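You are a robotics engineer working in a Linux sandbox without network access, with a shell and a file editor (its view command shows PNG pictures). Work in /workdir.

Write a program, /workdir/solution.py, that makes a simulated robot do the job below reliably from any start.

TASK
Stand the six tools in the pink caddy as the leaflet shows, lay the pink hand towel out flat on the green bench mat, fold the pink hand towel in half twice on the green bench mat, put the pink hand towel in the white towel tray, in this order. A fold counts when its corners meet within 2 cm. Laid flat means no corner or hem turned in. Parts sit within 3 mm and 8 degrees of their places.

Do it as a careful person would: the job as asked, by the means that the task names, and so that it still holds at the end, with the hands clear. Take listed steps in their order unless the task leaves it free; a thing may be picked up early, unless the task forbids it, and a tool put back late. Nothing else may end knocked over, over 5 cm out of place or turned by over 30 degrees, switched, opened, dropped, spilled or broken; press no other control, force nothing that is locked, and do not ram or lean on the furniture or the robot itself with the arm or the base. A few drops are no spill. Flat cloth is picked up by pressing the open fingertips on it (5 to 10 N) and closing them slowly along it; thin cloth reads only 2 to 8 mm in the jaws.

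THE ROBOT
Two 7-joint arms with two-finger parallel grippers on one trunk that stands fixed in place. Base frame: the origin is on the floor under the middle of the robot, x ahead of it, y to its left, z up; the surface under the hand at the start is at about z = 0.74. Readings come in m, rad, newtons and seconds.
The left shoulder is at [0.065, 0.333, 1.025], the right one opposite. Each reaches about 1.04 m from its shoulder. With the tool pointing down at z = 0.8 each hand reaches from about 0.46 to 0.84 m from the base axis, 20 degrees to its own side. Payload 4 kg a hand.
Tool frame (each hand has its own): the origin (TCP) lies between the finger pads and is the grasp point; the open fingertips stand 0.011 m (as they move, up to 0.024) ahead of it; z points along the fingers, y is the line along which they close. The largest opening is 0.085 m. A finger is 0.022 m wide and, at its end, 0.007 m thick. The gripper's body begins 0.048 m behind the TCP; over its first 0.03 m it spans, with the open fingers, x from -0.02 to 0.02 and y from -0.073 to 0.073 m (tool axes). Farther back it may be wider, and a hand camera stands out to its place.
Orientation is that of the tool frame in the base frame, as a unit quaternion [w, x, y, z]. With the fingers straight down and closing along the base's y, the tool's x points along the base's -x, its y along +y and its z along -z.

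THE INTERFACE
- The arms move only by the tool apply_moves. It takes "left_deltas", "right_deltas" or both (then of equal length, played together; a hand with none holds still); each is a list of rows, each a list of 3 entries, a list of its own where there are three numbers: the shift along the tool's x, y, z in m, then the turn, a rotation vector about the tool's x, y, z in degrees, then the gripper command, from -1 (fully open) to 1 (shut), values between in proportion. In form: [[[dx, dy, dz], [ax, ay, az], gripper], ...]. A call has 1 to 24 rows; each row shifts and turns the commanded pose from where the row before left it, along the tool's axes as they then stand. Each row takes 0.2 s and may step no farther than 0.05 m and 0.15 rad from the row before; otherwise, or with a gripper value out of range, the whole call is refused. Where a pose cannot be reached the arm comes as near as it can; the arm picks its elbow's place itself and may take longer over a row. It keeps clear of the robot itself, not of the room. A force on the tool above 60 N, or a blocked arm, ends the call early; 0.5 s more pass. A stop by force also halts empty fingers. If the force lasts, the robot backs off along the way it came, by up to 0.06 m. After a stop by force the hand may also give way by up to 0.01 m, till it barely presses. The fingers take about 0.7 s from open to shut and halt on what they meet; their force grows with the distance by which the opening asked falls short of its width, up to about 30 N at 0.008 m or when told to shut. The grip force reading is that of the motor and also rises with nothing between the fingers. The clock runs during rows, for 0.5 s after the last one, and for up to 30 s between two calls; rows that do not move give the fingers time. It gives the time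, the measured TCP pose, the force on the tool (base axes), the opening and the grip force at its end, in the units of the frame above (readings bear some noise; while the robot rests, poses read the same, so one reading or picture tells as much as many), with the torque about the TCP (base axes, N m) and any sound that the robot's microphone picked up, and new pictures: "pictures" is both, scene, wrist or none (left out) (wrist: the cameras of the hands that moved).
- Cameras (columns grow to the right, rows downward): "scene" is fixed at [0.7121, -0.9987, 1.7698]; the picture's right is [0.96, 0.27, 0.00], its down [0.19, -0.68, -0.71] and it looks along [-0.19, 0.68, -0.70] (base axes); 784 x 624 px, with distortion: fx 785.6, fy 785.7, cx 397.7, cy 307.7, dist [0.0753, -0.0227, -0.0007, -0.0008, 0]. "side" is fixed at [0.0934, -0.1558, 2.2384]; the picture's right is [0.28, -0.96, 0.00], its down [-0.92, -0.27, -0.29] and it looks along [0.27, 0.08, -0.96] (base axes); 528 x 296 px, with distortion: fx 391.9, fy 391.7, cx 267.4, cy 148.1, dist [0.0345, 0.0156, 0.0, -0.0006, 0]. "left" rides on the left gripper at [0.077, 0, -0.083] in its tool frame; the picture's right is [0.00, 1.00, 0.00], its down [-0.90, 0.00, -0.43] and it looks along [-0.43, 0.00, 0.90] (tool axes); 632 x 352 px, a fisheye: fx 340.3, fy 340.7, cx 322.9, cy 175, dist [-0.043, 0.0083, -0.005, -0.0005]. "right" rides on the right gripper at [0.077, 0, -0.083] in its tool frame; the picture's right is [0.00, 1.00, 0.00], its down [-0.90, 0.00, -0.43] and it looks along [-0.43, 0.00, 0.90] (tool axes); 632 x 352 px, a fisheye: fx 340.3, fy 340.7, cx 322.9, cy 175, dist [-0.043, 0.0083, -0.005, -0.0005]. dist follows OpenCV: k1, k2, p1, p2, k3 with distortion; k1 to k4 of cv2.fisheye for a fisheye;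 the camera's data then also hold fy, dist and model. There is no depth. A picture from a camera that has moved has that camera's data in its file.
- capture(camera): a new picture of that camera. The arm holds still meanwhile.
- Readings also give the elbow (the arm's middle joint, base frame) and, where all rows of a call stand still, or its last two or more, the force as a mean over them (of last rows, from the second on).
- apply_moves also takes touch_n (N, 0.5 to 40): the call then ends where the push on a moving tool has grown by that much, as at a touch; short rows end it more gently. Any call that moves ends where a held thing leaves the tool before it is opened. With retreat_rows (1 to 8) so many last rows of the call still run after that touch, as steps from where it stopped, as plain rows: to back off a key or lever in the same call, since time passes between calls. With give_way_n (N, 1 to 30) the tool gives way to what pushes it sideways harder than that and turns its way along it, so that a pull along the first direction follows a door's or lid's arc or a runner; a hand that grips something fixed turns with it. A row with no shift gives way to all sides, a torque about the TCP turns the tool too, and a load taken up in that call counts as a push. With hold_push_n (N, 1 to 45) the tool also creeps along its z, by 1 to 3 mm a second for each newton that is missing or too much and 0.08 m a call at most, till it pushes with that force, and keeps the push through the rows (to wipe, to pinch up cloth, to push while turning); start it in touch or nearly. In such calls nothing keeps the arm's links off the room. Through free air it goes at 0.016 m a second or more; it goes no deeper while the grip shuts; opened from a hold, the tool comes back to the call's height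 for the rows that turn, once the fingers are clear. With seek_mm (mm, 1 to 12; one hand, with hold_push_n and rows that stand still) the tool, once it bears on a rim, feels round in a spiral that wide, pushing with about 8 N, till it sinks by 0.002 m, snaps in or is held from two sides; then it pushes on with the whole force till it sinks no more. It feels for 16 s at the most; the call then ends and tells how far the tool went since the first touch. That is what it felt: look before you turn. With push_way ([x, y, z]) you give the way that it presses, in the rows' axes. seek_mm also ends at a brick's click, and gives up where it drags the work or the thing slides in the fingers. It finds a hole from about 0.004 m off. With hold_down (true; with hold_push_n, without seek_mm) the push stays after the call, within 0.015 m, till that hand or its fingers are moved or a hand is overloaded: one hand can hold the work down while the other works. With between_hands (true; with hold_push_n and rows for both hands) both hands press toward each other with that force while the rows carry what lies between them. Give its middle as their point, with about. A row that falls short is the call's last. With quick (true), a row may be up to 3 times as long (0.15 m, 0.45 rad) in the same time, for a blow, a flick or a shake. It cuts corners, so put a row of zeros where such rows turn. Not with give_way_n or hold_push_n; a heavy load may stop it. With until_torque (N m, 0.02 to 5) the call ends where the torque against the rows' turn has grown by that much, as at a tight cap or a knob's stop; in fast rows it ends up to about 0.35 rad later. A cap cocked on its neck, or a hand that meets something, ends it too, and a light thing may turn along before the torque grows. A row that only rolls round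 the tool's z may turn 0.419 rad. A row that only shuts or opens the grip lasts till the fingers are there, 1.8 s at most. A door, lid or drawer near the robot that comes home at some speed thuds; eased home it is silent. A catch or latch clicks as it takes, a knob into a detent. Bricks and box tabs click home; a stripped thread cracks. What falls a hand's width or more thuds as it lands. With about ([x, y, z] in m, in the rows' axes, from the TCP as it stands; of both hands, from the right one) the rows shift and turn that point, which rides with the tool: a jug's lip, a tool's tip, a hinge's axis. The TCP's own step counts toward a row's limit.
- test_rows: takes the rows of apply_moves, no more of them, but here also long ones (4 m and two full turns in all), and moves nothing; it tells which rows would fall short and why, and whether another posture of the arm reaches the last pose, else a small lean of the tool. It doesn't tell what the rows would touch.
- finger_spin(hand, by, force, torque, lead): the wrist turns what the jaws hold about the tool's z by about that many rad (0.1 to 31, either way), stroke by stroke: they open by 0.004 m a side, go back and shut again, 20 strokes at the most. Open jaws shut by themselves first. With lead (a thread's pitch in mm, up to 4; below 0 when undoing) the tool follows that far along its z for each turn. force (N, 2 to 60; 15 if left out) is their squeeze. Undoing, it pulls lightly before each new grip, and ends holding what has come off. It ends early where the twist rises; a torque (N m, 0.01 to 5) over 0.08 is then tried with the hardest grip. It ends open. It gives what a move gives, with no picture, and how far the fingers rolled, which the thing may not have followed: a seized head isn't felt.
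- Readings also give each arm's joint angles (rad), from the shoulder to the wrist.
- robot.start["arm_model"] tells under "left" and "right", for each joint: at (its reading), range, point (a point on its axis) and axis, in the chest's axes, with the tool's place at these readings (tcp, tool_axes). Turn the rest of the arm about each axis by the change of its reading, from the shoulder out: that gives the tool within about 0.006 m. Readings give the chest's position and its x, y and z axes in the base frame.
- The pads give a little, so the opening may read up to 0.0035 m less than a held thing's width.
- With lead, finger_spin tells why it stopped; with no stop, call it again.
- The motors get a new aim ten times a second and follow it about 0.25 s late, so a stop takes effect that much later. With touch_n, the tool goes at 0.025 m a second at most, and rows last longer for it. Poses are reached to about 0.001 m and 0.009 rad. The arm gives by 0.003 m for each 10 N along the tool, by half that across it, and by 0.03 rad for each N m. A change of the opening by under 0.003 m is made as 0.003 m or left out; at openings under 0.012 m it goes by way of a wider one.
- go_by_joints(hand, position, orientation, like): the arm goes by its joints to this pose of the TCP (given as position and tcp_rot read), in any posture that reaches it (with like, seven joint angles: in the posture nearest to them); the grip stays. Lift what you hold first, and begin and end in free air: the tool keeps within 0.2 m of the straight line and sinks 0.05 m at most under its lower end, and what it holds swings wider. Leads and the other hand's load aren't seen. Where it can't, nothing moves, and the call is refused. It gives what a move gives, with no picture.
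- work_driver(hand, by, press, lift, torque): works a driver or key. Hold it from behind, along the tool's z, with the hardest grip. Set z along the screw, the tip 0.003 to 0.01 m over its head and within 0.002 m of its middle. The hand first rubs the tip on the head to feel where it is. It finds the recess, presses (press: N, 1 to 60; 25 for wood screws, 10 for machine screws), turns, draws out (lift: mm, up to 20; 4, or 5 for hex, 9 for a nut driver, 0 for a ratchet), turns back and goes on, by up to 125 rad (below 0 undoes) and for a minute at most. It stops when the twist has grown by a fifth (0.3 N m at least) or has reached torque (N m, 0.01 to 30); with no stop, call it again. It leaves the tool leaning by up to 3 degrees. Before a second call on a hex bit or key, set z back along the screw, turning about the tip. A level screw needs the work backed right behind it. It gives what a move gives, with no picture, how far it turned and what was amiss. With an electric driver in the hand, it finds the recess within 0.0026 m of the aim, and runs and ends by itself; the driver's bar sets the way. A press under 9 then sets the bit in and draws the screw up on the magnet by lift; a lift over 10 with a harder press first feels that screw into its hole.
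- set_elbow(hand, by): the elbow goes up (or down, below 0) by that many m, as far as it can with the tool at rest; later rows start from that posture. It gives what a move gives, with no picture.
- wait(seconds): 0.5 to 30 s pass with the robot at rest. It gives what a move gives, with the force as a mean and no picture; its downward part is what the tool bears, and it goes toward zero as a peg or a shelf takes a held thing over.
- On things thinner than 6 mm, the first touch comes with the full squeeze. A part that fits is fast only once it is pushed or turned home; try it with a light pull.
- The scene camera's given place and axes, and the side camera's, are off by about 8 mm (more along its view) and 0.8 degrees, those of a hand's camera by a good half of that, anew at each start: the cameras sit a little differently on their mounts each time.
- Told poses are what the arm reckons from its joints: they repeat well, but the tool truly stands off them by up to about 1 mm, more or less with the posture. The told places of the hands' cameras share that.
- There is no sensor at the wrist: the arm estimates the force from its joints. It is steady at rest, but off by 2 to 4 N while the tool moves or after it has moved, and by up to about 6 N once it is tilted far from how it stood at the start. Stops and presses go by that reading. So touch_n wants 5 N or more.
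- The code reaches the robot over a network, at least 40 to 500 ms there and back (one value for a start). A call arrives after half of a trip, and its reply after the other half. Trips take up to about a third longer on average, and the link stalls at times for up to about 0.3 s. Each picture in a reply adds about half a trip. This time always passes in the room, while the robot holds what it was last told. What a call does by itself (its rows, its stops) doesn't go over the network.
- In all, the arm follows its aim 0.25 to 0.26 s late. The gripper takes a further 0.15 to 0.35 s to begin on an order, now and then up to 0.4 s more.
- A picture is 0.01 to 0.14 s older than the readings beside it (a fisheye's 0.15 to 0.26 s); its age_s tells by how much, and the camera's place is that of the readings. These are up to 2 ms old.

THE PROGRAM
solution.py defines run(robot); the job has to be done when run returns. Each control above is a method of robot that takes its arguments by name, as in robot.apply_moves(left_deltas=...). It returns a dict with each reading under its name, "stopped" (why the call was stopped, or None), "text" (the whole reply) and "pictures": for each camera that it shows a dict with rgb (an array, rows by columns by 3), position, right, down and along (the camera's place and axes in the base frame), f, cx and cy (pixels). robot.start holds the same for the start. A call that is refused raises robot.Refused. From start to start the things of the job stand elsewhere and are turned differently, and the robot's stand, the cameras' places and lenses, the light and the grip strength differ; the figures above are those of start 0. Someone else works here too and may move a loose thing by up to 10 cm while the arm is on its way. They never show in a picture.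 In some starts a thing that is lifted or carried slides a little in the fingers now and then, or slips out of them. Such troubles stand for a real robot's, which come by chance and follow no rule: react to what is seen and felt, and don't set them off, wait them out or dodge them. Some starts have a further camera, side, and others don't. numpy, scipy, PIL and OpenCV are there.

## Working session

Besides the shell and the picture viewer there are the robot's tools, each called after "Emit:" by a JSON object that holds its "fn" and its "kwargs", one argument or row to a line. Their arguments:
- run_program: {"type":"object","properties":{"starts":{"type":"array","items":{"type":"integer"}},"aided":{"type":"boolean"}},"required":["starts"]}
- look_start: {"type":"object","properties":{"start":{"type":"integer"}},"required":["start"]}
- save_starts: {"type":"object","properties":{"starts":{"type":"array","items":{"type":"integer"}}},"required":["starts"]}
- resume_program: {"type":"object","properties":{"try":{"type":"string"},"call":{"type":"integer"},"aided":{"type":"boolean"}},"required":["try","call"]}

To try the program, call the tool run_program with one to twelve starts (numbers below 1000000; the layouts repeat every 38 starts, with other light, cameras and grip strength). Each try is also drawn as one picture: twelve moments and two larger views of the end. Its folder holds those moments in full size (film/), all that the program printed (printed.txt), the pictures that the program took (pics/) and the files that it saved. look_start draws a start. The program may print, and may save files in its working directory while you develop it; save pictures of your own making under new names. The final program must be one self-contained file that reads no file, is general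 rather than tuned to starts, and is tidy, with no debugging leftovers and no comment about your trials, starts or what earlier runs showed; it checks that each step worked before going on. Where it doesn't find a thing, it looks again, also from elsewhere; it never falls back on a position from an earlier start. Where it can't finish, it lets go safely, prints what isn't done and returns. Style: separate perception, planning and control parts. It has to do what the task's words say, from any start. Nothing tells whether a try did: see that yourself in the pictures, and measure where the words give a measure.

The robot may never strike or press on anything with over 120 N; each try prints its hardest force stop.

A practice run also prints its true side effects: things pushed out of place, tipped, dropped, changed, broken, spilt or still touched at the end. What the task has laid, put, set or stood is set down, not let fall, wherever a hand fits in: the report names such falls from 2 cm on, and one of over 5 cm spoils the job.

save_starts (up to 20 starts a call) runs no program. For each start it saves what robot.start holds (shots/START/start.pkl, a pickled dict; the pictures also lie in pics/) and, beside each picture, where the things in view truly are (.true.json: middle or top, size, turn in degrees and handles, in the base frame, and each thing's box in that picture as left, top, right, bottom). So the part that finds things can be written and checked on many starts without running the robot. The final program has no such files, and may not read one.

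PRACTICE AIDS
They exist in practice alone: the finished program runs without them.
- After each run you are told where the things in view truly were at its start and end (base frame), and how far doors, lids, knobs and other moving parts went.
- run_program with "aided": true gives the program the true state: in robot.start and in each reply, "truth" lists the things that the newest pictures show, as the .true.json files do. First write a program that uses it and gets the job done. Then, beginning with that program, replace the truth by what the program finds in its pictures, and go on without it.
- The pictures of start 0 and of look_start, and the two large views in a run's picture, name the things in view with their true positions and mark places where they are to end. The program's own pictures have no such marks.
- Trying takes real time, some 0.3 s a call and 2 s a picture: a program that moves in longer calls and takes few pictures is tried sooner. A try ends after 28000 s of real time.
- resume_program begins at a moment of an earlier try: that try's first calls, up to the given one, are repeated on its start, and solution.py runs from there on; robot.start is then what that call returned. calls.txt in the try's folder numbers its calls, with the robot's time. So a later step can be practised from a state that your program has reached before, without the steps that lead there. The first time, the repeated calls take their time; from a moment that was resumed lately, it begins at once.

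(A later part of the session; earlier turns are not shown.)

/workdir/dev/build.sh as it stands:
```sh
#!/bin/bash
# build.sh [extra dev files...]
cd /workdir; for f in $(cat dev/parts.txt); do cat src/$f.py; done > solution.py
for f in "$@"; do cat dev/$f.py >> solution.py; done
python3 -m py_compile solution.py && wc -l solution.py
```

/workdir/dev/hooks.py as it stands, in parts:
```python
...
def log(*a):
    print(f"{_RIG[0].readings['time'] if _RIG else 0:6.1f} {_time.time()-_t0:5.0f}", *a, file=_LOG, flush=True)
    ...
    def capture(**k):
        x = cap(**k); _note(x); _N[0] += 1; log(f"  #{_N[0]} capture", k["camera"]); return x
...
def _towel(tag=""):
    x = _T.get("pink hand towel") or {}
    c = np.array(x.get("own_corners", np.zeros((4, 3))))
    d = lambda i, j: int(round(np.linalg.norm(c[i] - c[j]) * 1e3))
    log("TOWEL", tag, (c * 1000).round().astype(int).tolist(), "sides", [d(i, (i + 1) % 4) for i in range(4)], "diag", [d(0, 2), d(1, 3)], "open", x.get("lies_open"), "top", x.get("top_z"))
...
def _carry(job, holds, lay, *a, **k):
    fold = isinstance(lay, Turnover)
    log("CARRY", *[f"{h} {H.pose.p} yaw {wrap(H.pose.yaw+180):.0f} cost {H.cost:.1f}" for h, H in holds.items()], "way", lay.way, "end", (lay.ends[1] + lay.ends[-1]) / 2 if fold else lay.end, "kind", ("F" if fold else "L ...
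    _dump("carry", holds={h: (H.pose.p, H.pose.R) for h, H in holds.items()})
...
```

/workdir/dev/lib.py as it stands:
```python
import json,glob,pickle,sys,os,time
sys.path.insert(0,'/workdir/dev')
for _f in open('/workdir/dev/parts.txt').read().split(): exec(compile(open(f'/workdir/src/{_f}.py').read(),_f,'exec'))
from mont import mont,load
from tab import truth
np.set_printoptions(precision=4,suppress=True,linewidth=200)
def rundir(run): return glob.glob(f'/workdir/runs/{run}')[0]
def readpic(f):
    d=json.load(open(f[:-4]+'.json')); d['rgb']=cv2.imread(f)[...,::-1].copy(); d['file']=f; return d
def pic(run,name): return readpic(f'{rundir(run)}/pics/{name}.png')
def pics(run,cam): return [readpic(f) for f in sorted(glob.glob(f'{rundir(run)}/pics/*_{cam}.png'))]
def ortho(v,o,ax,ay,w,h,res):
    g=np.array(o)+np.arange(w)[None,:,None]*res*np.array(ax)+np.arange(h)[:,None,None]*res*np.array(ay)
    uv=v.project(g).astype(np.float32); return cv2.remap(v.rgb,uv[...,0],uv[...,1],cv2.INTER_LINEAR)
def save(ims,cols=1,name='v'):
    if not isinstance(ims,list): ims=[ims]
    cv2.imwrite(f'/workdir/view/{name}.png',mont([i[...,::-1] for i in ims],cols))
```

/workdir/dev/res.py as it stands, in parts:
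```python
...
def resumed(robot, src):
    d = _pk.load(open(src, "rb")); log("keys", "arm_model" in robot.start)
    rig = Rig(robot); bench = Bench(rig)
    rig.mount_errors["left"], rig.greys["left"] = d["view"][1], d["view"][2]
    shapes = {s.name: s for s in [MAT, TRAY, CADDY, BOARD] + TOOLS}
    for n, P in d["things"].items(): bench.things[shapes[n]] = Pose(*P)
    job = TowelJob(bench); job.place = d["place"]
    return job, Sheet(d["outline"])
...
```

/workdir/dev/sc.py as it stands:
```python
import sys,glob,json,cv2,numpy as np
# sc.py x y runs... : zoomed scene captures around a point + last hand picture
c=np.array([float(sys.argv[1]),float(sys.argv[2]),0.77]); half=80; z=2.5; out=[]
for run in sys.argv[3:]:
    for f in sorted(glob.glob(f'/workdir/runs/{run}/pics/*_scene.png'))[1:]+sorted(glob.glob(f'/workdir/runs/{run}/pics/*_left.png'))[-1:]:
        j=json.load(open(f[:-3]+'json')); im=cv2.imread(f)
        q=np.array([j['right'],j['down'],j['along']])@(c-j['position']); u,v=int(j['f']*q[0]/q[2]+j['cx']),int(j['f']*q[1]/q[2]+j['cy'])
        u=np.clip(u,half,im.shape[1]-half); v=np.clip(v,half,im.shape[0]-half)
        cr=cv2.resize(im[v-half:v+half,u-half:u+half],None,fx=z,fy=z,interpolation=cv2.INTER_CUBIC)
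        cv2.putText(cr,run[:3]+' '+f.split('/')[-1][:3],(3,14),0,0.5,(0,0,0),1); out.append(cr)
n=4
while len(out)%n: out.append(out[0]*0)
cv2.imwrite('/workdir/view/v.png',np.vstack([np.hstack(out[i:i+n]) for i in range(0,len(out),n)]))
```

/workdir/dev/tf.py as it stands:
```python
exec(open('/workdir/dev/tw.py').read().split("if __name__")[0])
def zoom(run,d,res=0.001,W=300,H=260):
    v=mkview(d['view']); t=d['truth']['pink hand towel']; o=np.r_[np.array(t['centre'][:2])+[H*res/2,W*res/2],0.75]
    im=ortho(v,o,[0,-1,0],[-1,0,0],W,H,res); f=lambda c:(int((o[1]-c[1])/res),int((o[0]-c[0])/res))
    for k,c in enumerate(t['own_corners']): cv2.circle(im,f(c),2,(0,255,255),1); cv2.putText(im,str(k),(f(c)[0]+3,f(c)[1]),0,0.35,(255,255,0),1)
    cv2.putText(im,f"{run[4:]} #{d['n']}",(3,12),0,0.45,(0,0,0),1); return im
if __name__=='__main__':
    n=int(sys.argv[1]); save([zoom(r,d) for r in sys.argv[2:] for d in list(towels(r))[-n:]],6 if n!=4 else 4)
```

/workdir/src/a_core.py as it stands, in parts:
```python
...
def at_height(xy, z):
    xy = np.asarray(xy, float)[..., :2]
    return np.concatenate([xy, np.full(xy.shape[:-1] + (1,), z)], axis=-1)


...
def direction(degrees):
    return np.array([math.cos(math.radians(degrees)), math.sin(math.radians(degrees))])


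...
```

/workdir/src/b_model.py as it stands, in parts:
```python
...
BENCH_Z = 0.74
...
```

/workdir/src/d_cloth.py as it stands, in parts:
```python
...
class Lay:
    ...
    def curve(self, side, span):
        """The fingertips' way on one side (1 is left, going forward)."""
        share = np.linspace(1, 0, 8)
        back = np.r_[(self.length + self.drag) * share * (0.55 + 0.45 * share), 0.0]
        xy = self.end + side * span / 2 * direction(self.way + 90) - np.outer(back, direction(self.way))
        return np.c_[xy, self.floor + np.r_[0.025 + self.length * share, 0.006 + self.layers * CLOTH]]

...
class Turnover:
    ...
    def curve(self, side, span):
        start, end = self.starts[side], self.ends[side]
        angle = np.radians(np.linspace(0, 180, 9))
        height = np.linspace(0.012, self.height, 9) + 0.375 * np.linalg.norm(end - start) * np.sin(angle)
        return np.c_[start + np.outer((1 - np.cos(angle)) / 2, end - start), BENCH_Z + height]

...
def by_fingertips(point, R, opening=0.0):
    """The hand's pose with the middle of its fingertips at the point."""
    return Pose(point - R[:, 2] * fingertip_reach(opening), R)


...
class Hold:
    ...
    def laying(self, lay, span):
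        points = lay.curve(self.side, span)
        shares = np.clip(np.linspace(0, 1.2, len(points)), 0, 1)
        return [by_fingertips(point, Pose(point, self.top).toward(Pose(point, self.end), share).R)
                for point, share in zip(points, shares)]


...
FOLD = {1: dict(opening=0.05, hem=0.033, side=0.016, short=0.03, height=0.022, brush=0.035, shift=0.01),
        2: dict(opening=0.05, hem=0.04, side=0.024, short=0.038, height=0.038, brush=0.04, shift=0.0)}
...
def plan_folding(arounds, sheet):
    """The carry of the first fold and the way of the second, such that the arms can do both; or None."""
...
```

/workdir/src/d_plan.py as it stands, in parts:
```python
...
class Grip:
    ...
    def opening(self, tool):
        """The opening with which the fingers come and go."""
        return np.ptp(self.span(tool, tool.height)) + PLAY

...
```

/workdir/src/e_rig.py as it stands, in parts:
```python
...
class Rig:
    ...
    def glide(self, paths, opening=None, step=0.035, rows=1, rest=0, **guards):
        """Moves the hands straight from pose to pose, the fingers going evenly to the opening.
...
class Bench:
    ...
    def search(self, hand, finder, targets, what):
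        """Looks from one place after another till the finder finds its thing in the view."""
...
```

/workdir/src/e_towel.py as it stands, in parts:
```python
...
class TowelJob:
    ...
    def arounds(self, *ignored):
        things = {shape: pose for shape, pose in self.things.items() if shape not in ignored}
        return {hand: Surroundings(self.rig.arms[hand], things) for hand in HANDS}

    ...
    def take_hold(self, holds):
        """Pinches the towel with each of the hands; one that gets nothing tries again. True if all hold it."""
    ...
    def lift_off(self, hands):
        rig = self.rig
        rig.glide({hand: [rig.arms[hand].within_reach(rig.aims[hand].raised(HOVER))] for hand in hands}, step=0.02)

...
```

View /workdir/view/v.png

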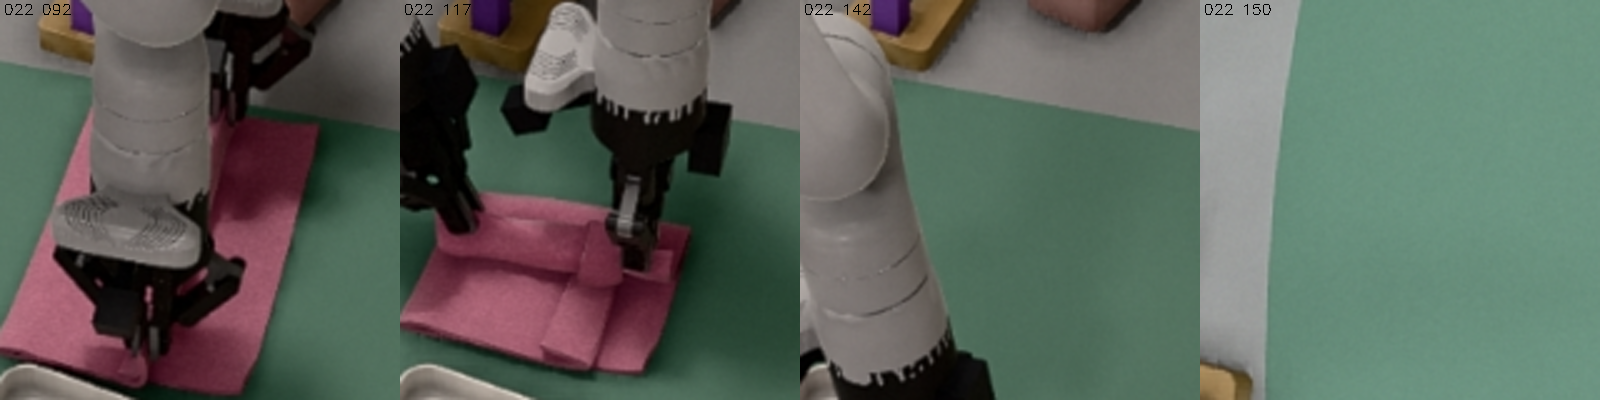

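```bash
cd /workdir && python dev/tf.py 3 022_start0 022_start3 022_start40 022_start90; cat dev/L.py
```

```text
exec(open('/workdir/dev/lib.py').read())
cal=pickle.load(open('/workdir/dev/cal005.pkl','rb'))
TN={t.name:t for t in TOOLS}
def true_world(T):
    W={}
    for t in TOOLS:
        x=T.get(t.name)
        if x and not x['tilt']: W[t]=upright(x['centre'],x['foot_top_z'][0],x['yaw'])
    for sh,n in((CADDY,'manicure caddy'),(BOARD,'left manicure caddy parts board')): W[sh]=upright(T[n]['centre'],0.74,T[n]['yaw'])
    W[MAT]=upright(T['green bench mat']['top'],0.74,0); W[TRAY]=upright(T['towel tray']['top'],0.74,T['towel tray']['yaw'])
    return W
def overlay(s,sc=2,im=None,col=(0,255,255)):
    if im is None: im=cv2.resize(s.view.rgb,None,fx=sc,fy=sc,interpolation=cv2.INTER_CUBIC)
    for pts,al,c,mid,h in expected_edges(s):
        for u in s.view.project(s.pose.to_world(pts),s.camera): cv2.circle(im,(int((u[0]+.5)*sc),int((u[1]+.5)*sc)),1 if sc>2 else 0,col,-1)
    return im
def draw(v,W,sc=2):
    im=None
    for sh,P in W.items(): im=overlay(Sighting(v,sh,P,without(W,sh)),sc,im)
    return im

def err(P,Q,per=360):
    if P is None: return 'None'
    return f"({(P.p[0]-Q.p[0])*1e3:.1f},{(P.p[1]-Q.p[1])*1e3:.1f},{(P.p[2]-Q.p[2])*1e3:.0f},{wrap(P.yaw-Q.yaw,per):.1f})"

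def mkview(src):
    p,me,g,w,H=src; v=View(p,me,g)
    if H is not None: v.blank_out(gripper(w).solids[:6],Pose(*H),3)
    return v
def helds(pat):
    for f in sorted(glob.glob(f'/workdir/runs/{pat}_held.pkl')):
        d=pickle.load(open(f,'rb')); d['f']=f.split('/')[-2][:12]+'/'+f.split('/')[-1][:4]; d['tool']=TN[d['tool']]; d['held']=Pose(*d['held']); d['hand']=Pose(*d['hand']); yield d
def mount(run):
    l=[x for x in open(rundir(run)+'/log.txt') if ' calibrate' in x][0]; return np.array([float(t) for t in l.split('[')[1].split(']')[0].split()][:6])*1e-3
def views(run,cam='left'):
    P=pics(run,cam); g=View(P[0]).grey; me=mount(run) if cam=='left' else None
    for p in P[1:]:
        v=View(p,me,g); v.file=p['file']; yield v
def crop(im,uv,half,sc):
    im=cv2.copyMakeBorder(im,half*sc,half*sc,half*sc,half*sc,0); x,y=int(uv[0]*sc),int(uv[1]*sc); return im[y:y+2*half*sc,x:x+2*half*sc]
```

View /workdir/view/v.png

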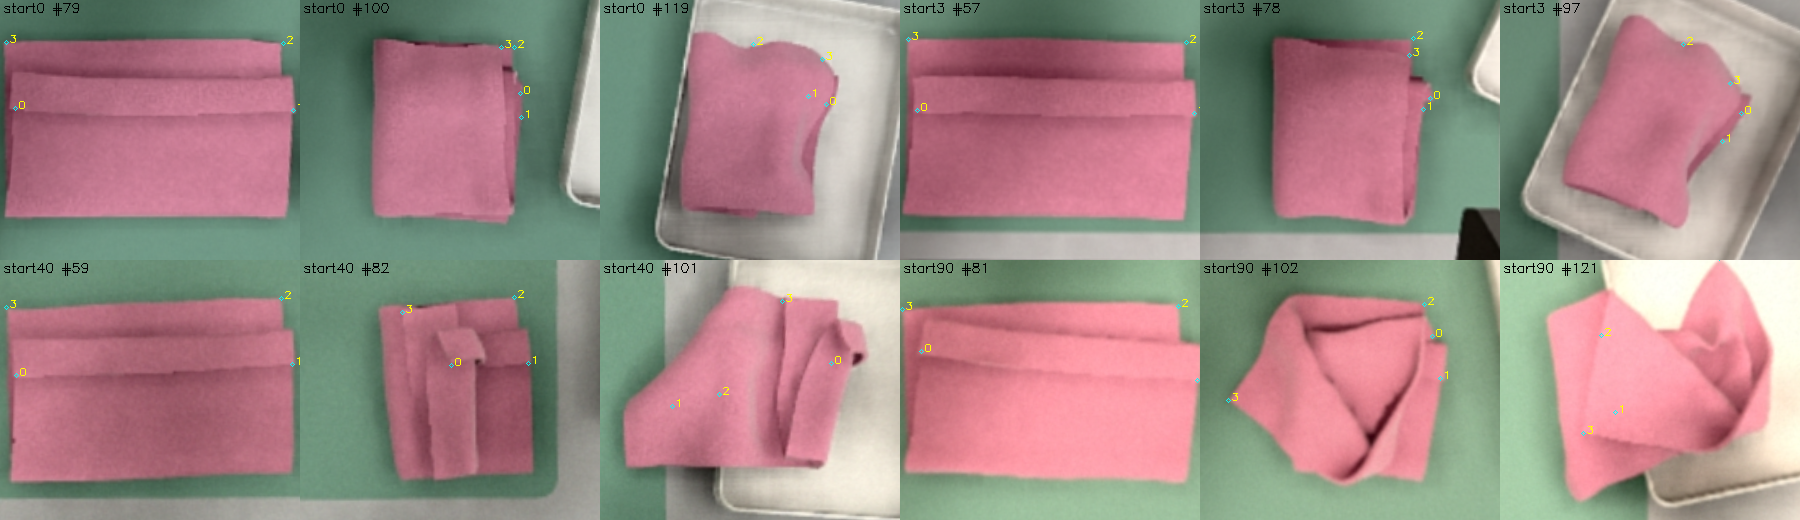

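```bash
cd /workdir && ls runs/022_start0/*.pkl && sed -n '56,66p' runs/022_start0/calls.txt | cut -c1-100; python dev/st.py '01[4-8]_*' | cut -c1-260 | head -40; grep -n "def fingertip_reach" -A22 src/b_model.py
```

```text
runs/022_start0/d012_carry.pkl
runs/022_start0/d012_towel.pkl
runs/022_start0/d035_carry.pkl
runs/022_start0/d035_towel.pkl
runs/022_start0/d057_carry.pkl
runs/022_start0/d057_towel.pkl
runs/022_start0/d079_carry.pkl
runs/022_start0/d079_towel.pkl
runs/022_start0/d100_carry.pkl
runs/022_start0/d100_towel.pkl
runs/022_start0/d119_towel.pkl
56 169.1 s go_by_joints
57 169.2 s capture
58 172.3 s apply_moves
59 178.2 s go_by_joints
60 185.3 s go_by_joints
61 187.4 s apply_moves
62 188.7 s apply_moves
63 190.3 s apply_moves
64 191.9 s apply_moves
65 196.4 s apply_moves
66 198.1 s apply_moves
0 |0.05 w-90 g9/8 0.29 [the left hand has no clear way]
0 |drag w-89 [the right hand has no clear way]
0 |drag w-89 [the right hand has no clear way]
0 0.44 |0.08 w0 g4/4 1.0 |0.05 w180 g4/4 FORCE 0.51 |0.05 w-90 g9/8 0.29 |0.01 w-101 g15 0.26
0 |0.11 w-90 g9/8 0.29 [the left hand has no clear way]
3 0.49 |0.08 w0 g4/4 1.0 |0.05 w180 g5/4 0.52 |0.05 w-90 g8/8 0.28 |0.01 w-116 g13 0.27
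8 0.38 |0.08 w0 g3/4 0.99 |0.03 w180 g4/4 1.0 |0.05 w180 g4/4 0.52 |0.05 w-90 g4/5 0.32 |0.01 w-67 g14 0.3
21 0.38 |0.08 w0 g5/7 0.87 |0.03 w180 g4/4 1.0 |0.05 w180 g4/4 0.52 |0.05 w-90 g8/8 0.28 |0.01 w-116 g14 0.26
40 0.44 |0.08 w0 g4/7 0.92 |0.03 w180 g4/4 1.0 |0.05 w180 g4/4 0.51 |0.05 w-90 g8 0.28 |0.01 w-95 g16 0.27
42 [the hand's camera could not be set against the cad]
48 0.43 |0.08 w0 g5/5 0.96 |0.03 w180 g5/5 1.0 |0.05 w180 g4/4 0.51 |0.05 w-90 g9 0.29 |0.01 w-79 g19 0.27
56 0.36 |0.08 w3 g7/5 0.91 |0.03 w183 g4/4 1.0 |0.05 w183 g4/4 0.51 |0.05 w-87 g8 0.29 |0.01 w-61 g17 0.25
82 0.38 |0.08 w0 g6/9 0.94 |0.03 w180 g4/4 1.0 |0.05 w180 g4/4 0.51 |0.05 w-90 g8/8 0.29 |0.01 w-92 g11 0.28
88 0.34 |0.08 w0 g6/4 0.92 |0.03 w180 g5/4 0.99 |0.08 w0 g4/4 1.0 |0.05 w180 g4/4 0.52 |0.05 w-90 [the right hand has no clear way]
90 0.44 |0.08 w0 g4/6 0.94 |0.03 w180 FORCE g4/4 1.0 |0.05 w180 g4/4 0.52 |0.05 w-90 g9/8 0.28 |0.01 w-78 g12 0.26
99 0.37 |0.08 w0 g6/4 0.89 |0.03 w180 g4/5 1.0 |0.08 w0 g4/4 1.0 |0.03 w180 g4/4 0.59 |0.08 w0 g4/10 0.71 |0.03 w180 g4/3 SLIP [the towel does not lie flat]
229:def fingertip_reach(opening):
230-    """How far the fingertips stand ahead of the TCP."""
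231-    return 0.024 - 0.013 * (opening / FULL_OPENING) ** 2.4
232-
233-
234-def gripper(opening):
235-    return gripper_opened_by(round(max(opening, 0.0) * 1000))
236-
237-
238-@functools.cache
239-def gripper_opened_by(millimetres):
240-    """Fingers, their links, body, wrist and camera, in the tool frame."""
241-    half, tip = millimetres / 2000, fingertip_reach(millimetres / 1000)
242-    solids = []
243-    for side in (-1, 1):
244-        solids += [block((-0.011, 0.011), (side * half, side * (half + 0.008)), (tip - 0.018, tip)),
245-                   block((-0.011, 0.011), (side * half, side * (half + 0.015)), (tip - 0.04, tip - 0.018)),
246-                   block((-0.02, 0.02), (side * (half + 0.004), side * (half + 0.03)), (-0.048, tip - 0.04))]
247-    span = min(0.073, half + 0.052)
248-    return Shape("gripper", solids + [
249-        block((-0.02, 0.02), (-span, span), (-0.11, -0.048)),
250-        Solid(None, ellipse(0.046, 0.046, 8), -0.24, -0.078),
251-        block((-0.055, 0), (-0.017, 0.017), (-0.125, -0.082)),
```

```bash
cd /workdir && cat > dev/x2.py <<'E'

def release(job, holds, lay, steps):
    """steps: (ahead, fingertip height, opening, step)"""
    rig = job.rig; U = at_height(direction(lay.way), 0)
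    ends = {n: lay.curve(H.side, 0)[-1] for n, H in holds.items()}
    for dx, h, w, st in steps:
        rig.glide({n: [by_fingertips(at_height(ends[n] + dx * U, BENCH_Z + h), H.end, w)] for n, H in holds.items()}, w, step=st, rest=2 if abs(w - rig.opening["left"]) > 0.003 else 0)
        _towel("step")
def fold(job, plan, steps):
    holds, lay = plan; rig = job.rig
    _carry(job, holds, lay)
    job.take_hold(holds); _towel("hang")
    rig.glide({hand: hold.laying(lay, lay.span) for hand, hold in holds.items()}, step=0.018)
    rig.robot.capture(camera="scene"); _towel("laid")
    release(job, holds, lay, steps)
    job.lift_off(holds); rig.robot.capture(camera="scene"); _towel("look")
V = {23: (dict(height=.022), [(0, .022, .025, .01), (.01, .013, .025, .005), (.04, .013, .025, .008), (.07, .013, .025, .008)]),
     24: (dict(height=.04), [(0, .04, .025, .01), (.035, .027, .025, .008), (.07, .014, .025, .008)]),
     25: (dict(height=.025, opening=.035, hem=.022), [(0, .025, .02, .01), (.025, .02, .02, .008), (.05, .014, .02, .008)]),
     26: (dict(height=.025, opening=.05, hem=.02), [(0, .025, .025, .01), (.025, .02, .025, .008), (.05, .014, .025, .008)])}
def run(robot):
    job, sheet = resumed(robot, "/workdir/runs/022_start0/d057_towel.pkl")
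    FOLD[1].update(V[_RUN][0])
    fold(job, plan_folding(job.arounds(), sheet)[0], V[_RUN][1])
E
dev/build.sh hooks res x2
```

```text
2350 solution.py
```

Emit:
{"fn": "resume_program", "kwargs": {
  "try": "022_start0",
  "call": 57,
  "aided": true
}}

```text
start 0: the program ran to its end; ended at 211 s after 18 calls; force stops 0; side effects: none; picture: runs/023_start0/film.png
truly, at the start (base frame, m): manicure caddy middle [0.533, 0.343, 0.76], turned -109.0 degrees; almond oil bottle middle [0.381, 0.247, 0.784], turned -99.0 degrees; shine block middle [0.368, 0.167, 0.789], turned -99.0 degrees; glass nail file middle [0.375, 0.206, 0.806], turned -99.0 degrees; dusting brush middle [0.293, 0.296, 0.789], turned 137.0 degrees; corrector pen middle [0.39, 0.287, 0.8], turned -99.0 degrees; balm stick middle [0.395, 0.327, 0.781], turned -99.0 degrees; pink hand towel middle [0.462, -0.126, 0.759], its own corners [[0.44, -0.096, 0.743], [0.394, -0.217, 0.743], [0.635, -0.175, 0.743], [0.504, 0.025, 0.745]], 44% lying open; green bench mat top [0.488, -0.07, 0.74], turned -90.0 degrees; towel tray top [0.527, -0.32, 0.744], turned -100.0 degrees; left manicure caddy parts board middle [0.385, 0.267, 0.752], turned -99.0 degrees; white towel tray middle [0.527, -0.32, 0.755], turned -100.0 degrees
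truly, at the end (base frame, m): manicure caddy middle [0.533, 0.343, 0.76], turned -109.0 degrees; almond oil bottle middle [0.381, 0.247, 0.784], turned -99.0 degrees; shine block middle [0.368, 0.167, 0.789], turned -99.0 degrees; glass nail file middle [0.375, 0.206, 0.806], turned -99.0 degrees; dusting brush middle [0.293, 0.296, 0.789], turned 137.0 degrees; corrector pen middle [0.39, 0.287, 0.8], turned -99.0 degrees; balm stick middle [0.395, 0.327, 0.781], turned -99.0 degrees; pink hand towel middle [0.541, -0.033, 0.747], its own corners [[0.562, 0.101, 0.755], [0.561, -0.176, 0.761], [0.63, -0.163, 0.748], [0.628, 0.11, 0.748]], 52% lying open; green bench mat top [0.488, -0.07, 0.74], turned -90.0 degrees; towel tray top [0.527, -0.32, 0.744], turned -100.0 degrees; white towel tray middle [0.527, -0.32, 0.755], turned -100.0 degrees; manicure caddy leaflet middle [0.824, -0.155, 0.873], turned -88.0 degrees; left manicure caddy parts board middle [0.385, 0.267, 0.752], turned -99.0 degrees
```

Emit:
{"fn": "resume_program", "kwargs": {
  "try": "022_start0",
  "call": 57,
  "aided": true
}}

```text
start 0: the program ran to its end; ended at 210 s after 17 calls; force stops 0; side effects: none; picture: runs/024_start0/film.png
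truly, at the start (base frame, m): manicure caddy middle [0.533, 0.343, 0.76], turned -109.0 degrees; almond oil bottle middle [0.381, 0.247, 0.784], turned -99.0 degrees; shine block middle [0.368, 0.167, 0.789], turned -99.0 degrees; glass nail file middle [0.375, 0.206, 0.806], turned -99.0 degrees; dusting brush middle [0.293, 0.296, 0.789], turned 137.0 degrees; corrector pen middle [0.39, 0.287, 0.8], turned -99.0 degrees; balm stick middle [0.395, 0.327, 0.781], turned -99.0 degrees; pink hand towel middle [0.462, -0.126, 0.759], its own corners [[0.44, -0.096, 0.743], [0.394, -0.217, 0.743], [0.635, -0.175, 0.743], [0.504, 0.025, 0.745]], 44% lying open; green bench mat top [0.488, -0.07, 0.74], turned -90.0 degrees; towel tray top [0.527, -0.32, 0.744], turned -100.0 degrees; left manicure caddy parts board middle [0.385, 0.267, 0.752], turned -99.0 degrees; white towel tray middle [0.527, -0.32, 0.755], turned -100.0 degrees
truly, at the end (base frame, m): manicure caddy middle [0.533, 0.343, 0.76], turned -109.0 degrees; almond oil bottle middle [0.381, 0.247, 0.784], turned -99.0 degrees; shine block middle [0.368, 0.167, 0.789], turned -99.0 degrees; glass nail file middle [0.375, 0.206, 0.806], turned -99.0 degrees; dusting brush middle [0.293, 0.296, 0.789], turned 137.0 degrees; corrector pen middle [0.39, 0.287, 0.8], turned -99.0 degrees; balm stick middle [0.395, 0.327, 0.781], turned -99.0 degrees; pink hand towel middle [0.485, -0.034, 0.747], its own corners [[0.519, 0.098, 0.759], [0.504, -0.177, 0.757], [0.564, -0.167, 0.747], [0.566, 0.11, 0.747]], 48% lying open; green bench mat top [0.488, -0.07, 0.74], turned -90.0 degrees; towel tray top [0.527, -0.32, 0.744], turned -100.0 degrees; white towel tray middle [0.527, -0.32, 0.755], turned -100.0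 degrees; manicure caddy leaflet middle [0.824, -0.155, 0.873], turned -88.0 degrees; left manicure caddy parts board middle [0.385, 0.267, 0.752], turned -99.0 degrees
```

Emit:
{"fn": "resume_program", "kwargs": {
  "try": "022_start0",
  "call": 57,
  "aided": true
}}

```text
start 0: the program ran to its end; ended at 209 s after 17 calls; force stops 0; side effects: none; picture: runs/025_start0/film.png
truly, at the start (base frame, m): manicure caddy middle [0.533, 0.343, 0.76], turned -109.0 degrees; almond oil bottle middle [0.381, 0.247, 0.784], turned -99.0 degrees; shine block middle [0.368, 0.167, 0.789], turned -99.0 degrees; glass nail file middle [0.375, 0.206, 0.806], turned -99.0 degrees; dusting brush middle [0.293, 0.296, 0.789], turned 137.0 degrees; corrector pen middle [0.39, 0.287, 0.8], turned -99.0 degrees; balm stick middle [0.395, 0.327, 0.781], turned -99.0 degrees; pink hand towel middle [0.462, -0.126, 0.759], its own corners [[0.44, -0.096, 0.743], [0.394, -0.217, 0.743], [0.635, -0.175, 0.743], [0.504, 0.025, 0.745]], 44% lying open; green bench mat top [0.488, -0.07, 0.74], turned -90.0 degrees; towel tray top [0.527, -0.32, 0.744], turned -100.0 degrees; left manicure caddy parts board middle [0.385, 0.267, 0.752], turned -99.0 degrees; white towel tray middle [0.527, -0.32, 0.755], turned -100.0 degrees
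truly, at the end (base frame, m): manicure caddy middle [0.533, 0.343, 0.76], turned -109.0 degrees; almond oil bottle middle [0.381, 0.247, 0.784], turned -99.0 degrees; shine block middle [0.368, 0.167, 0.789], turned -99.0 degrees; glass nail file middle [0.375, 0.206, 0.806], turned -99.0 degrees; dusting brush middle [0.293, 0.296, 0.789], turned 137.0 degrees; corrector pen middle [0.39, 0.287, 0.8], turned -99.0 degrees; balm stick middle [0.395, 0.327, 0.781], turned -99.0 degrees; pink hand towel middle [0.493, -0.032, 0.746], its own corners [[0.591, 0.093, 0.744], [0.587, -0.177, 0.75], [0.577, -0.153, 0.743], [0.554, 0.12, 0.747]], 54% lying open; green bench mat top [0.488, -0.07, 0.74], turned -90.0 degrees; towel tray top [0.527, -0.32, 0.744], turned -100.0 degrees; white towel tray middle [0.527, -0.32, 0.755], turned -100.0 degrees; manicure caddy leaflet middle [0.824, -0.155, 0.873], turned -88.0 degrees; left manicure caddy parts board middle [0.385, 0.267, 0.752], turned -99.0 degrees
```

Emit:
{"fn": "resume_program", "kwargs": {
  "try": "022_start0",
  "call": 57,
  "aided": true
}}

```text
start 0: the program ran to its end; ended at 211 s after 17 calls; force stops 0; side effects: none; picture: runs/026_start0/film.png
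truly, at the start (base frame, m): manicure caddy middle [0.533, 0.343, 0.76], turned -109.0 degrees; almond oil bottle middle [0.381, 0.247, 0.784], turned -99.0 degrees; shine block middle [0.368, 0.167, 0.789], turned -99.0 degrees; glass nail file middle [0.375, 0.206, 0.806], turned -99.0 degrees; dusting brush middle [0.293, 0.296, 0.789], turned 137.0 degrees; corrector pen middle [0.39, 0.287, 0.8], turned -99.0 degrees; balm stick middle [0.395, 0.327, 0.781], turned -99.0 degrees; pink hand towel middle [0.462, -0.126, 0.759], its own corners [[0.44, -0.096, 0.743], [0.394, -0.217, 0.743], [0.635, -0.175, 0.743], [0.504, 0.025, 0.745]], 44% lying open; green bench mat top [0.488, -0.07, 0.74], turned -90.0 degrees; towel tray top [0.527, -0.32, 0.744], turned -100.0 degrees; left manicure caddy parts board middle [0.385, 0.267, 0.752], turned -99.0 degrees; white towel tray middle [0.527, -0.32, 0.755], turned -100.0 degrees
truly, at the end (base frame, m): manicure caddy middle [0.533, 0.343, 0.76], turned -109.0 degrees; almond oil bottle middle [0.381, 0.247, 0.784], turned -99.0 degrees; shine block middle [0.368, 0.167, 0.789], turned -99.0 degrees; glass nail file middle [0.375, 0.206, 0.806], turned -99.0 degrees; dusting brush middle [0.293, 0.296, 0.789], turned 137.0 degrees; corrector pen middle [0.39, 0.287, 0.8], turned -99.0 degrees; balm stick middle [0.395, 0.327, 0.781], turned -99.0 degrees; pink hand towel middle [0.482, -0.029, 0.746], its own corners [[0.574, 0.097, 0.751], [0.558, -0.178, 0.754], [0.569, -0.154, 0.747], [0.555, 0.122, 0.747]], 53% lying open; green bench mat top [0.488, -0.07, 0.74], turned -90.0 degrees; towel tray top [0.527, -0.32, 0.744], turned -100.0 degrees; white towel tray middle [0.527, -0.32, 0.755], turned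 -100.0 degrees; manicure caddy leaflet middle [0.824, -0.155, 0.873], turned -88.0 degrees; left manicure caddy parts board middle [0.385, 0.267, 0.752], turned -99.0 degrees
```

```bash
cd /workdir && for r in 023 024 025 026; do python dev/st.py "${r}_*" -v; done; python dev/sc.py 0.5 -0.05 023_start0 024_start0 025_start0 026_start0
```

```text
0 |F1 w0 g4/4 la L-81,-9 R-83,-9 st L-80,-10 R-86,-7 st L-75,-8 R-80,-10 st L-75,-8 R-80,-10 st L-75,-8 R-81,-10 0.52 L-67,-9 R-69,-12
0 |F1 w0 g4/4 la L-77,-7 R-74,-10 st L-77,-12 R-82,-10 st L-61,-10 R-78,-10 st L-47,-12 R-60,-10 0.48 L-47,-12 R-60,-10
0 |F1 w0 g7/8 la L-39,-23 R-73,-9 st L-62,-28 R-79,-15 st L-52,-28 R-54,-25 st L-35,-26 R-28,-24 0.54 L+37,-27 R+10,-24
0 |F1 w0 g5/4 la L-45,-19 R-55,-21 st L-53,-22 R-67,-23 st L-30,-22 R-51,-22 st L+16,-25 R-36,-20 0.53 L+19,-25 R-11,-24
```

View /workdir/view/v.png

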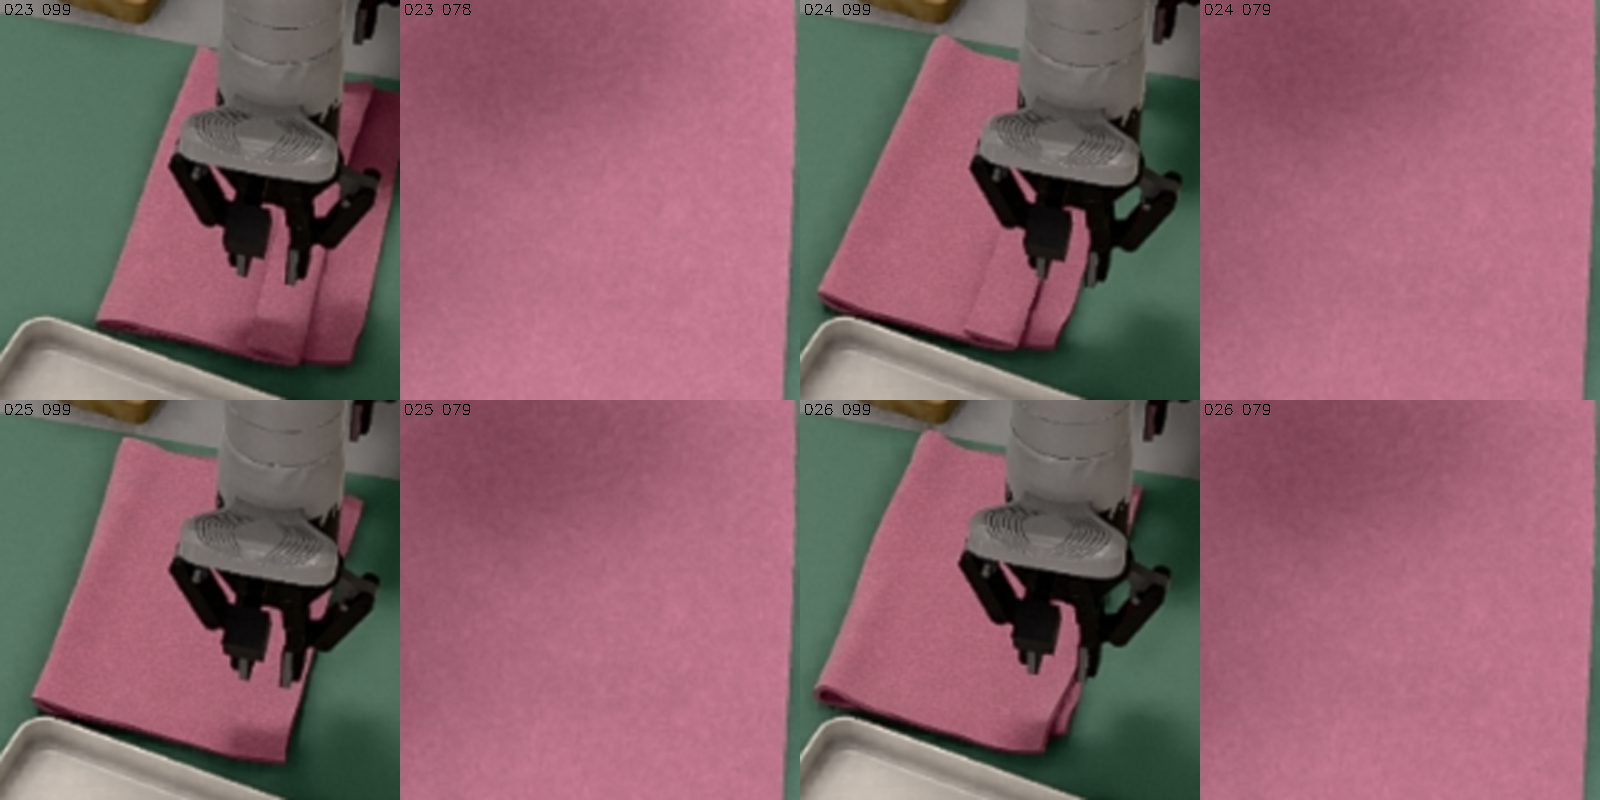

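```bash
cd /workdir && python - <<'E'
import glob,re,ast,numpy as np
for f in sorted(glob.glob('runs/014_*/log.txt'))+sorted(glob.glob('runs/01[5-9]_*/log.txt'))+sorted(glob.glob('runs/02[01]_*/log.txt')):
    out=[]
    for l in open(f):
        if 'TOWEL look' in l:
            c=np.array(ast.literal_eval(re.search(r'\[\[.*?\]\]',l).group()),float); o=float(l.split(' open ')[1].split()[0])
            if o<0.6 and np.linalg.norm(c[0]-c[3])<60:
                if o>0.45:
                    lo=(3,2) if c[3,2]+c[2,2]<c[0,2]+c[1,2] else (0,1)
                    out.append('F1 '+' '.join('%+d,%+d,%+d'%tuple(c[3-i]-c[i]) for i in lo))
                else:
                    s=c[np.argsort(c[:,2])]; out.append('| '+' '.join('%+d,%+d,%+d'%tuple(x-s[0]) for x in s[1:]))
    print(f.split('/')[1],*out)
E
sed -n '/^def plan_fold/,/^def plan_stow/p' src_bak_014/d_cloth.py; sed -n '/def carry/,/def spread/p' src_bak_014/e_towel.py; sed -n '/^class Lay/,/^def by_f/p' src_bak_014/d_cloth.py
```

```text
014_start0 F1 +9,+1,+10 +14,-1,+5 | +14,-32,+0 +3,+8,+4 +12,+2,+16 | +8,-35,+0 +1,+1,+7 +2,-5,+19
014_start21 F1 +11,-1,+11 +22,+2,+3 | +16,-27,+0 +2,+6,+4 +12,+1,+22 | +7,+6,+6 +10,+5,+11 +12,-2,+23
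014_start3 F1 +11,-3,+9 +12,-3,+5 | +11,-39,+0 +4,+4,+5 +14,-2,+14 | -12,-27,+6 -17,-7,+11 -17,-7,+21
014_start40 F1 +14,-4,+9 +12,-3,+3 | -7,+11,+2 +31,-47,+4 -5,+18,+12 | -16,+26,+1 -20,+29,+5 -16,+33,+19
014_start42
014_start48 F1 +20,-3,+6 +13,+0,+0 | -8,+13,+1 +28,-43,+3 +13,+11,+8 | -5,+3,+4 +28,-31,+8 +7,+10,+11
014_start56 F1 +23,-2,+2 +8,-2,+6 | -29,+44,+1 -38,+53,+4 -33,+61,+11 | +54,-90,+0 -4,+2,+5 +1,+10,+11
014_start8 F1 +15,-3,+12 +8,-2,+5 | -65,+58,+6 -17,+38,+9 -67,+59,+26
014_start82 F1 +14,+0,+3 +8,+0,+10 | +24,-44,+0 +3,+7,+5 +19,-10,+12 | +4,+53,+5 +6,+57,+11 +14,+42,+23
014_start88 F1 +26,-4,+1 +11,-5,+4
014_start90 F1 +10,-4,+10 +6,-2,+4 | -5,+30,+1 -11,+36,+2 -2,+22,+17 | -9,-15,+4 -15,-9,+7 -8,-22,+18
014_start99
015_start0 | +16,-32,+0 +4,+5,+5 +12,+2,+17
016_start0 | +17,-26,+0 +3,+4,+7 +12,+1,+19
017_start0
018_start0
019_start0
020_start0 | +6,-16,+3 +14,-1,+5 -1,+4,+18
021_start0 | +13,+1,+6 +0,-5,+10 -12,+18,+19
def plan_fold(arounds, sheet, place, layers):
    """Taken by the middles of its long edges, the towel hangs folded in half, and is laid so."""
    middle, turn = place
    k = int((sheet.sides[:2] + sheet.sides[2:]).argmax())
    length, along = sheet.sides[[k, k + 2]].mean() / 2, heading(sheet.edges[k] - sheet.edges[k + 2])
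    ends = [sheet.corners[side] + sheet.edges[side] / 2 for side in (k, k + 2)]
    inset = (SIDE_INSET + 0.002 if layers == 1 else FOLD2["inset"]) * unit(ends[1] - ends[0])
    points = [ends[0] + inset, ends[1] - inset]
    opening = PINCH_OPENING if layers == 1 else FOLD2["opening"]
    if layers == 2 and FOLD2["hands"] == 1:
        points = [sheet.middle]

    def wishes():
        for way in (turn + 180, turn) if layers == 1 else (turn - 90, turn + 90):
            pinches = [Pinch(way + wrap(along - way, 180), {0: point}, layers, opening) for point in points]
            for nearer in (0.0, 0.04):
                end = middle - [nearer, 0] + (length / 2 - opening / 2) * direction(way)
                yield pinches, Lay(end, way, length - opening / 2, np.linalg.norm(points[0] - points[-1]), 0.05)

    return first_carry(arounds, wishes())


STOW = dict(hands=2, opening=0.06, inset=0.04, wipe=0.0)


def plan_stowing(arounds, sheet, fold_heading, tray):
    def carry(self, holds, lay):
        """Pinches the towel, lifts it till it hangs free, draws it taut and lays it. True if it stayed in hand."""
        rig = self.rig
        if not self.take_hold(holds):
            return False
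        points = [hold.pose.to_world(UP * fingertip_reach(0.0)) for hold in holds.values()]
        span = min(np.linalg.norm(points[0] - points[-1]), lay.span)
        rig.glide({hand: hold.lifting(lay, span) for hand, hold in holds.items()}, step=0.025, rest=1)
        if lay.span > span + 0.002 and len(self.holding(holds)) == 2:
            if rig.glide({hand: hold.laying(lay, lay.span)[:1] for hand, hold in holds.items()}, step=0.004, touch_n=5):
                span = lay.span
            else:
                tips = [rig.pose(hand).to_world(UP * fingertip_reach(0.0)) for hand in HANDS]
                span = np.linalg.norm(tips[0] - tips[1]) - 0.006
        rig.glide({hand: hold.laying(lay, span) for hand, hold in holds.items()}, step=0.025)
        kept = len(self.holding(holds)) == len(holds)
        self.let_go(holds, lay)
        return kept

    def spread(self):
class Lay:
    """How hanging cloth of some length is laid: the hands go the way and end about a point, at most span apart.

    They start so far back that the lower hem is dragged a little, which keeps it from turning under.
    With a wipe, the pinched pleat is drawn out at the end; without, it stays as a fold.
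    """
    end: np.ndarray
    way: float
    length: float
    span: float
    drag: float
    wipe: float = None
    floor: float = BENCH_Z

    def curve(self, side, span):
        """The fingertips' way on one side (1 is left, going forward)."""
        share = np.linspace(1, 0, 8)
        back = np.r_[(self.length + self.drag) * share * (0.55 + 0.45 * share), 0.0]
        xy = self.end + side * span / 2 * direction(self.way + 90) - np.outer(back, direction(self.way))
        return np.c_[xy, self.floor + np.r_[0.025 + self.length * share, 0.01]]


def by_fingertips(point, R, opening=0.0):
```

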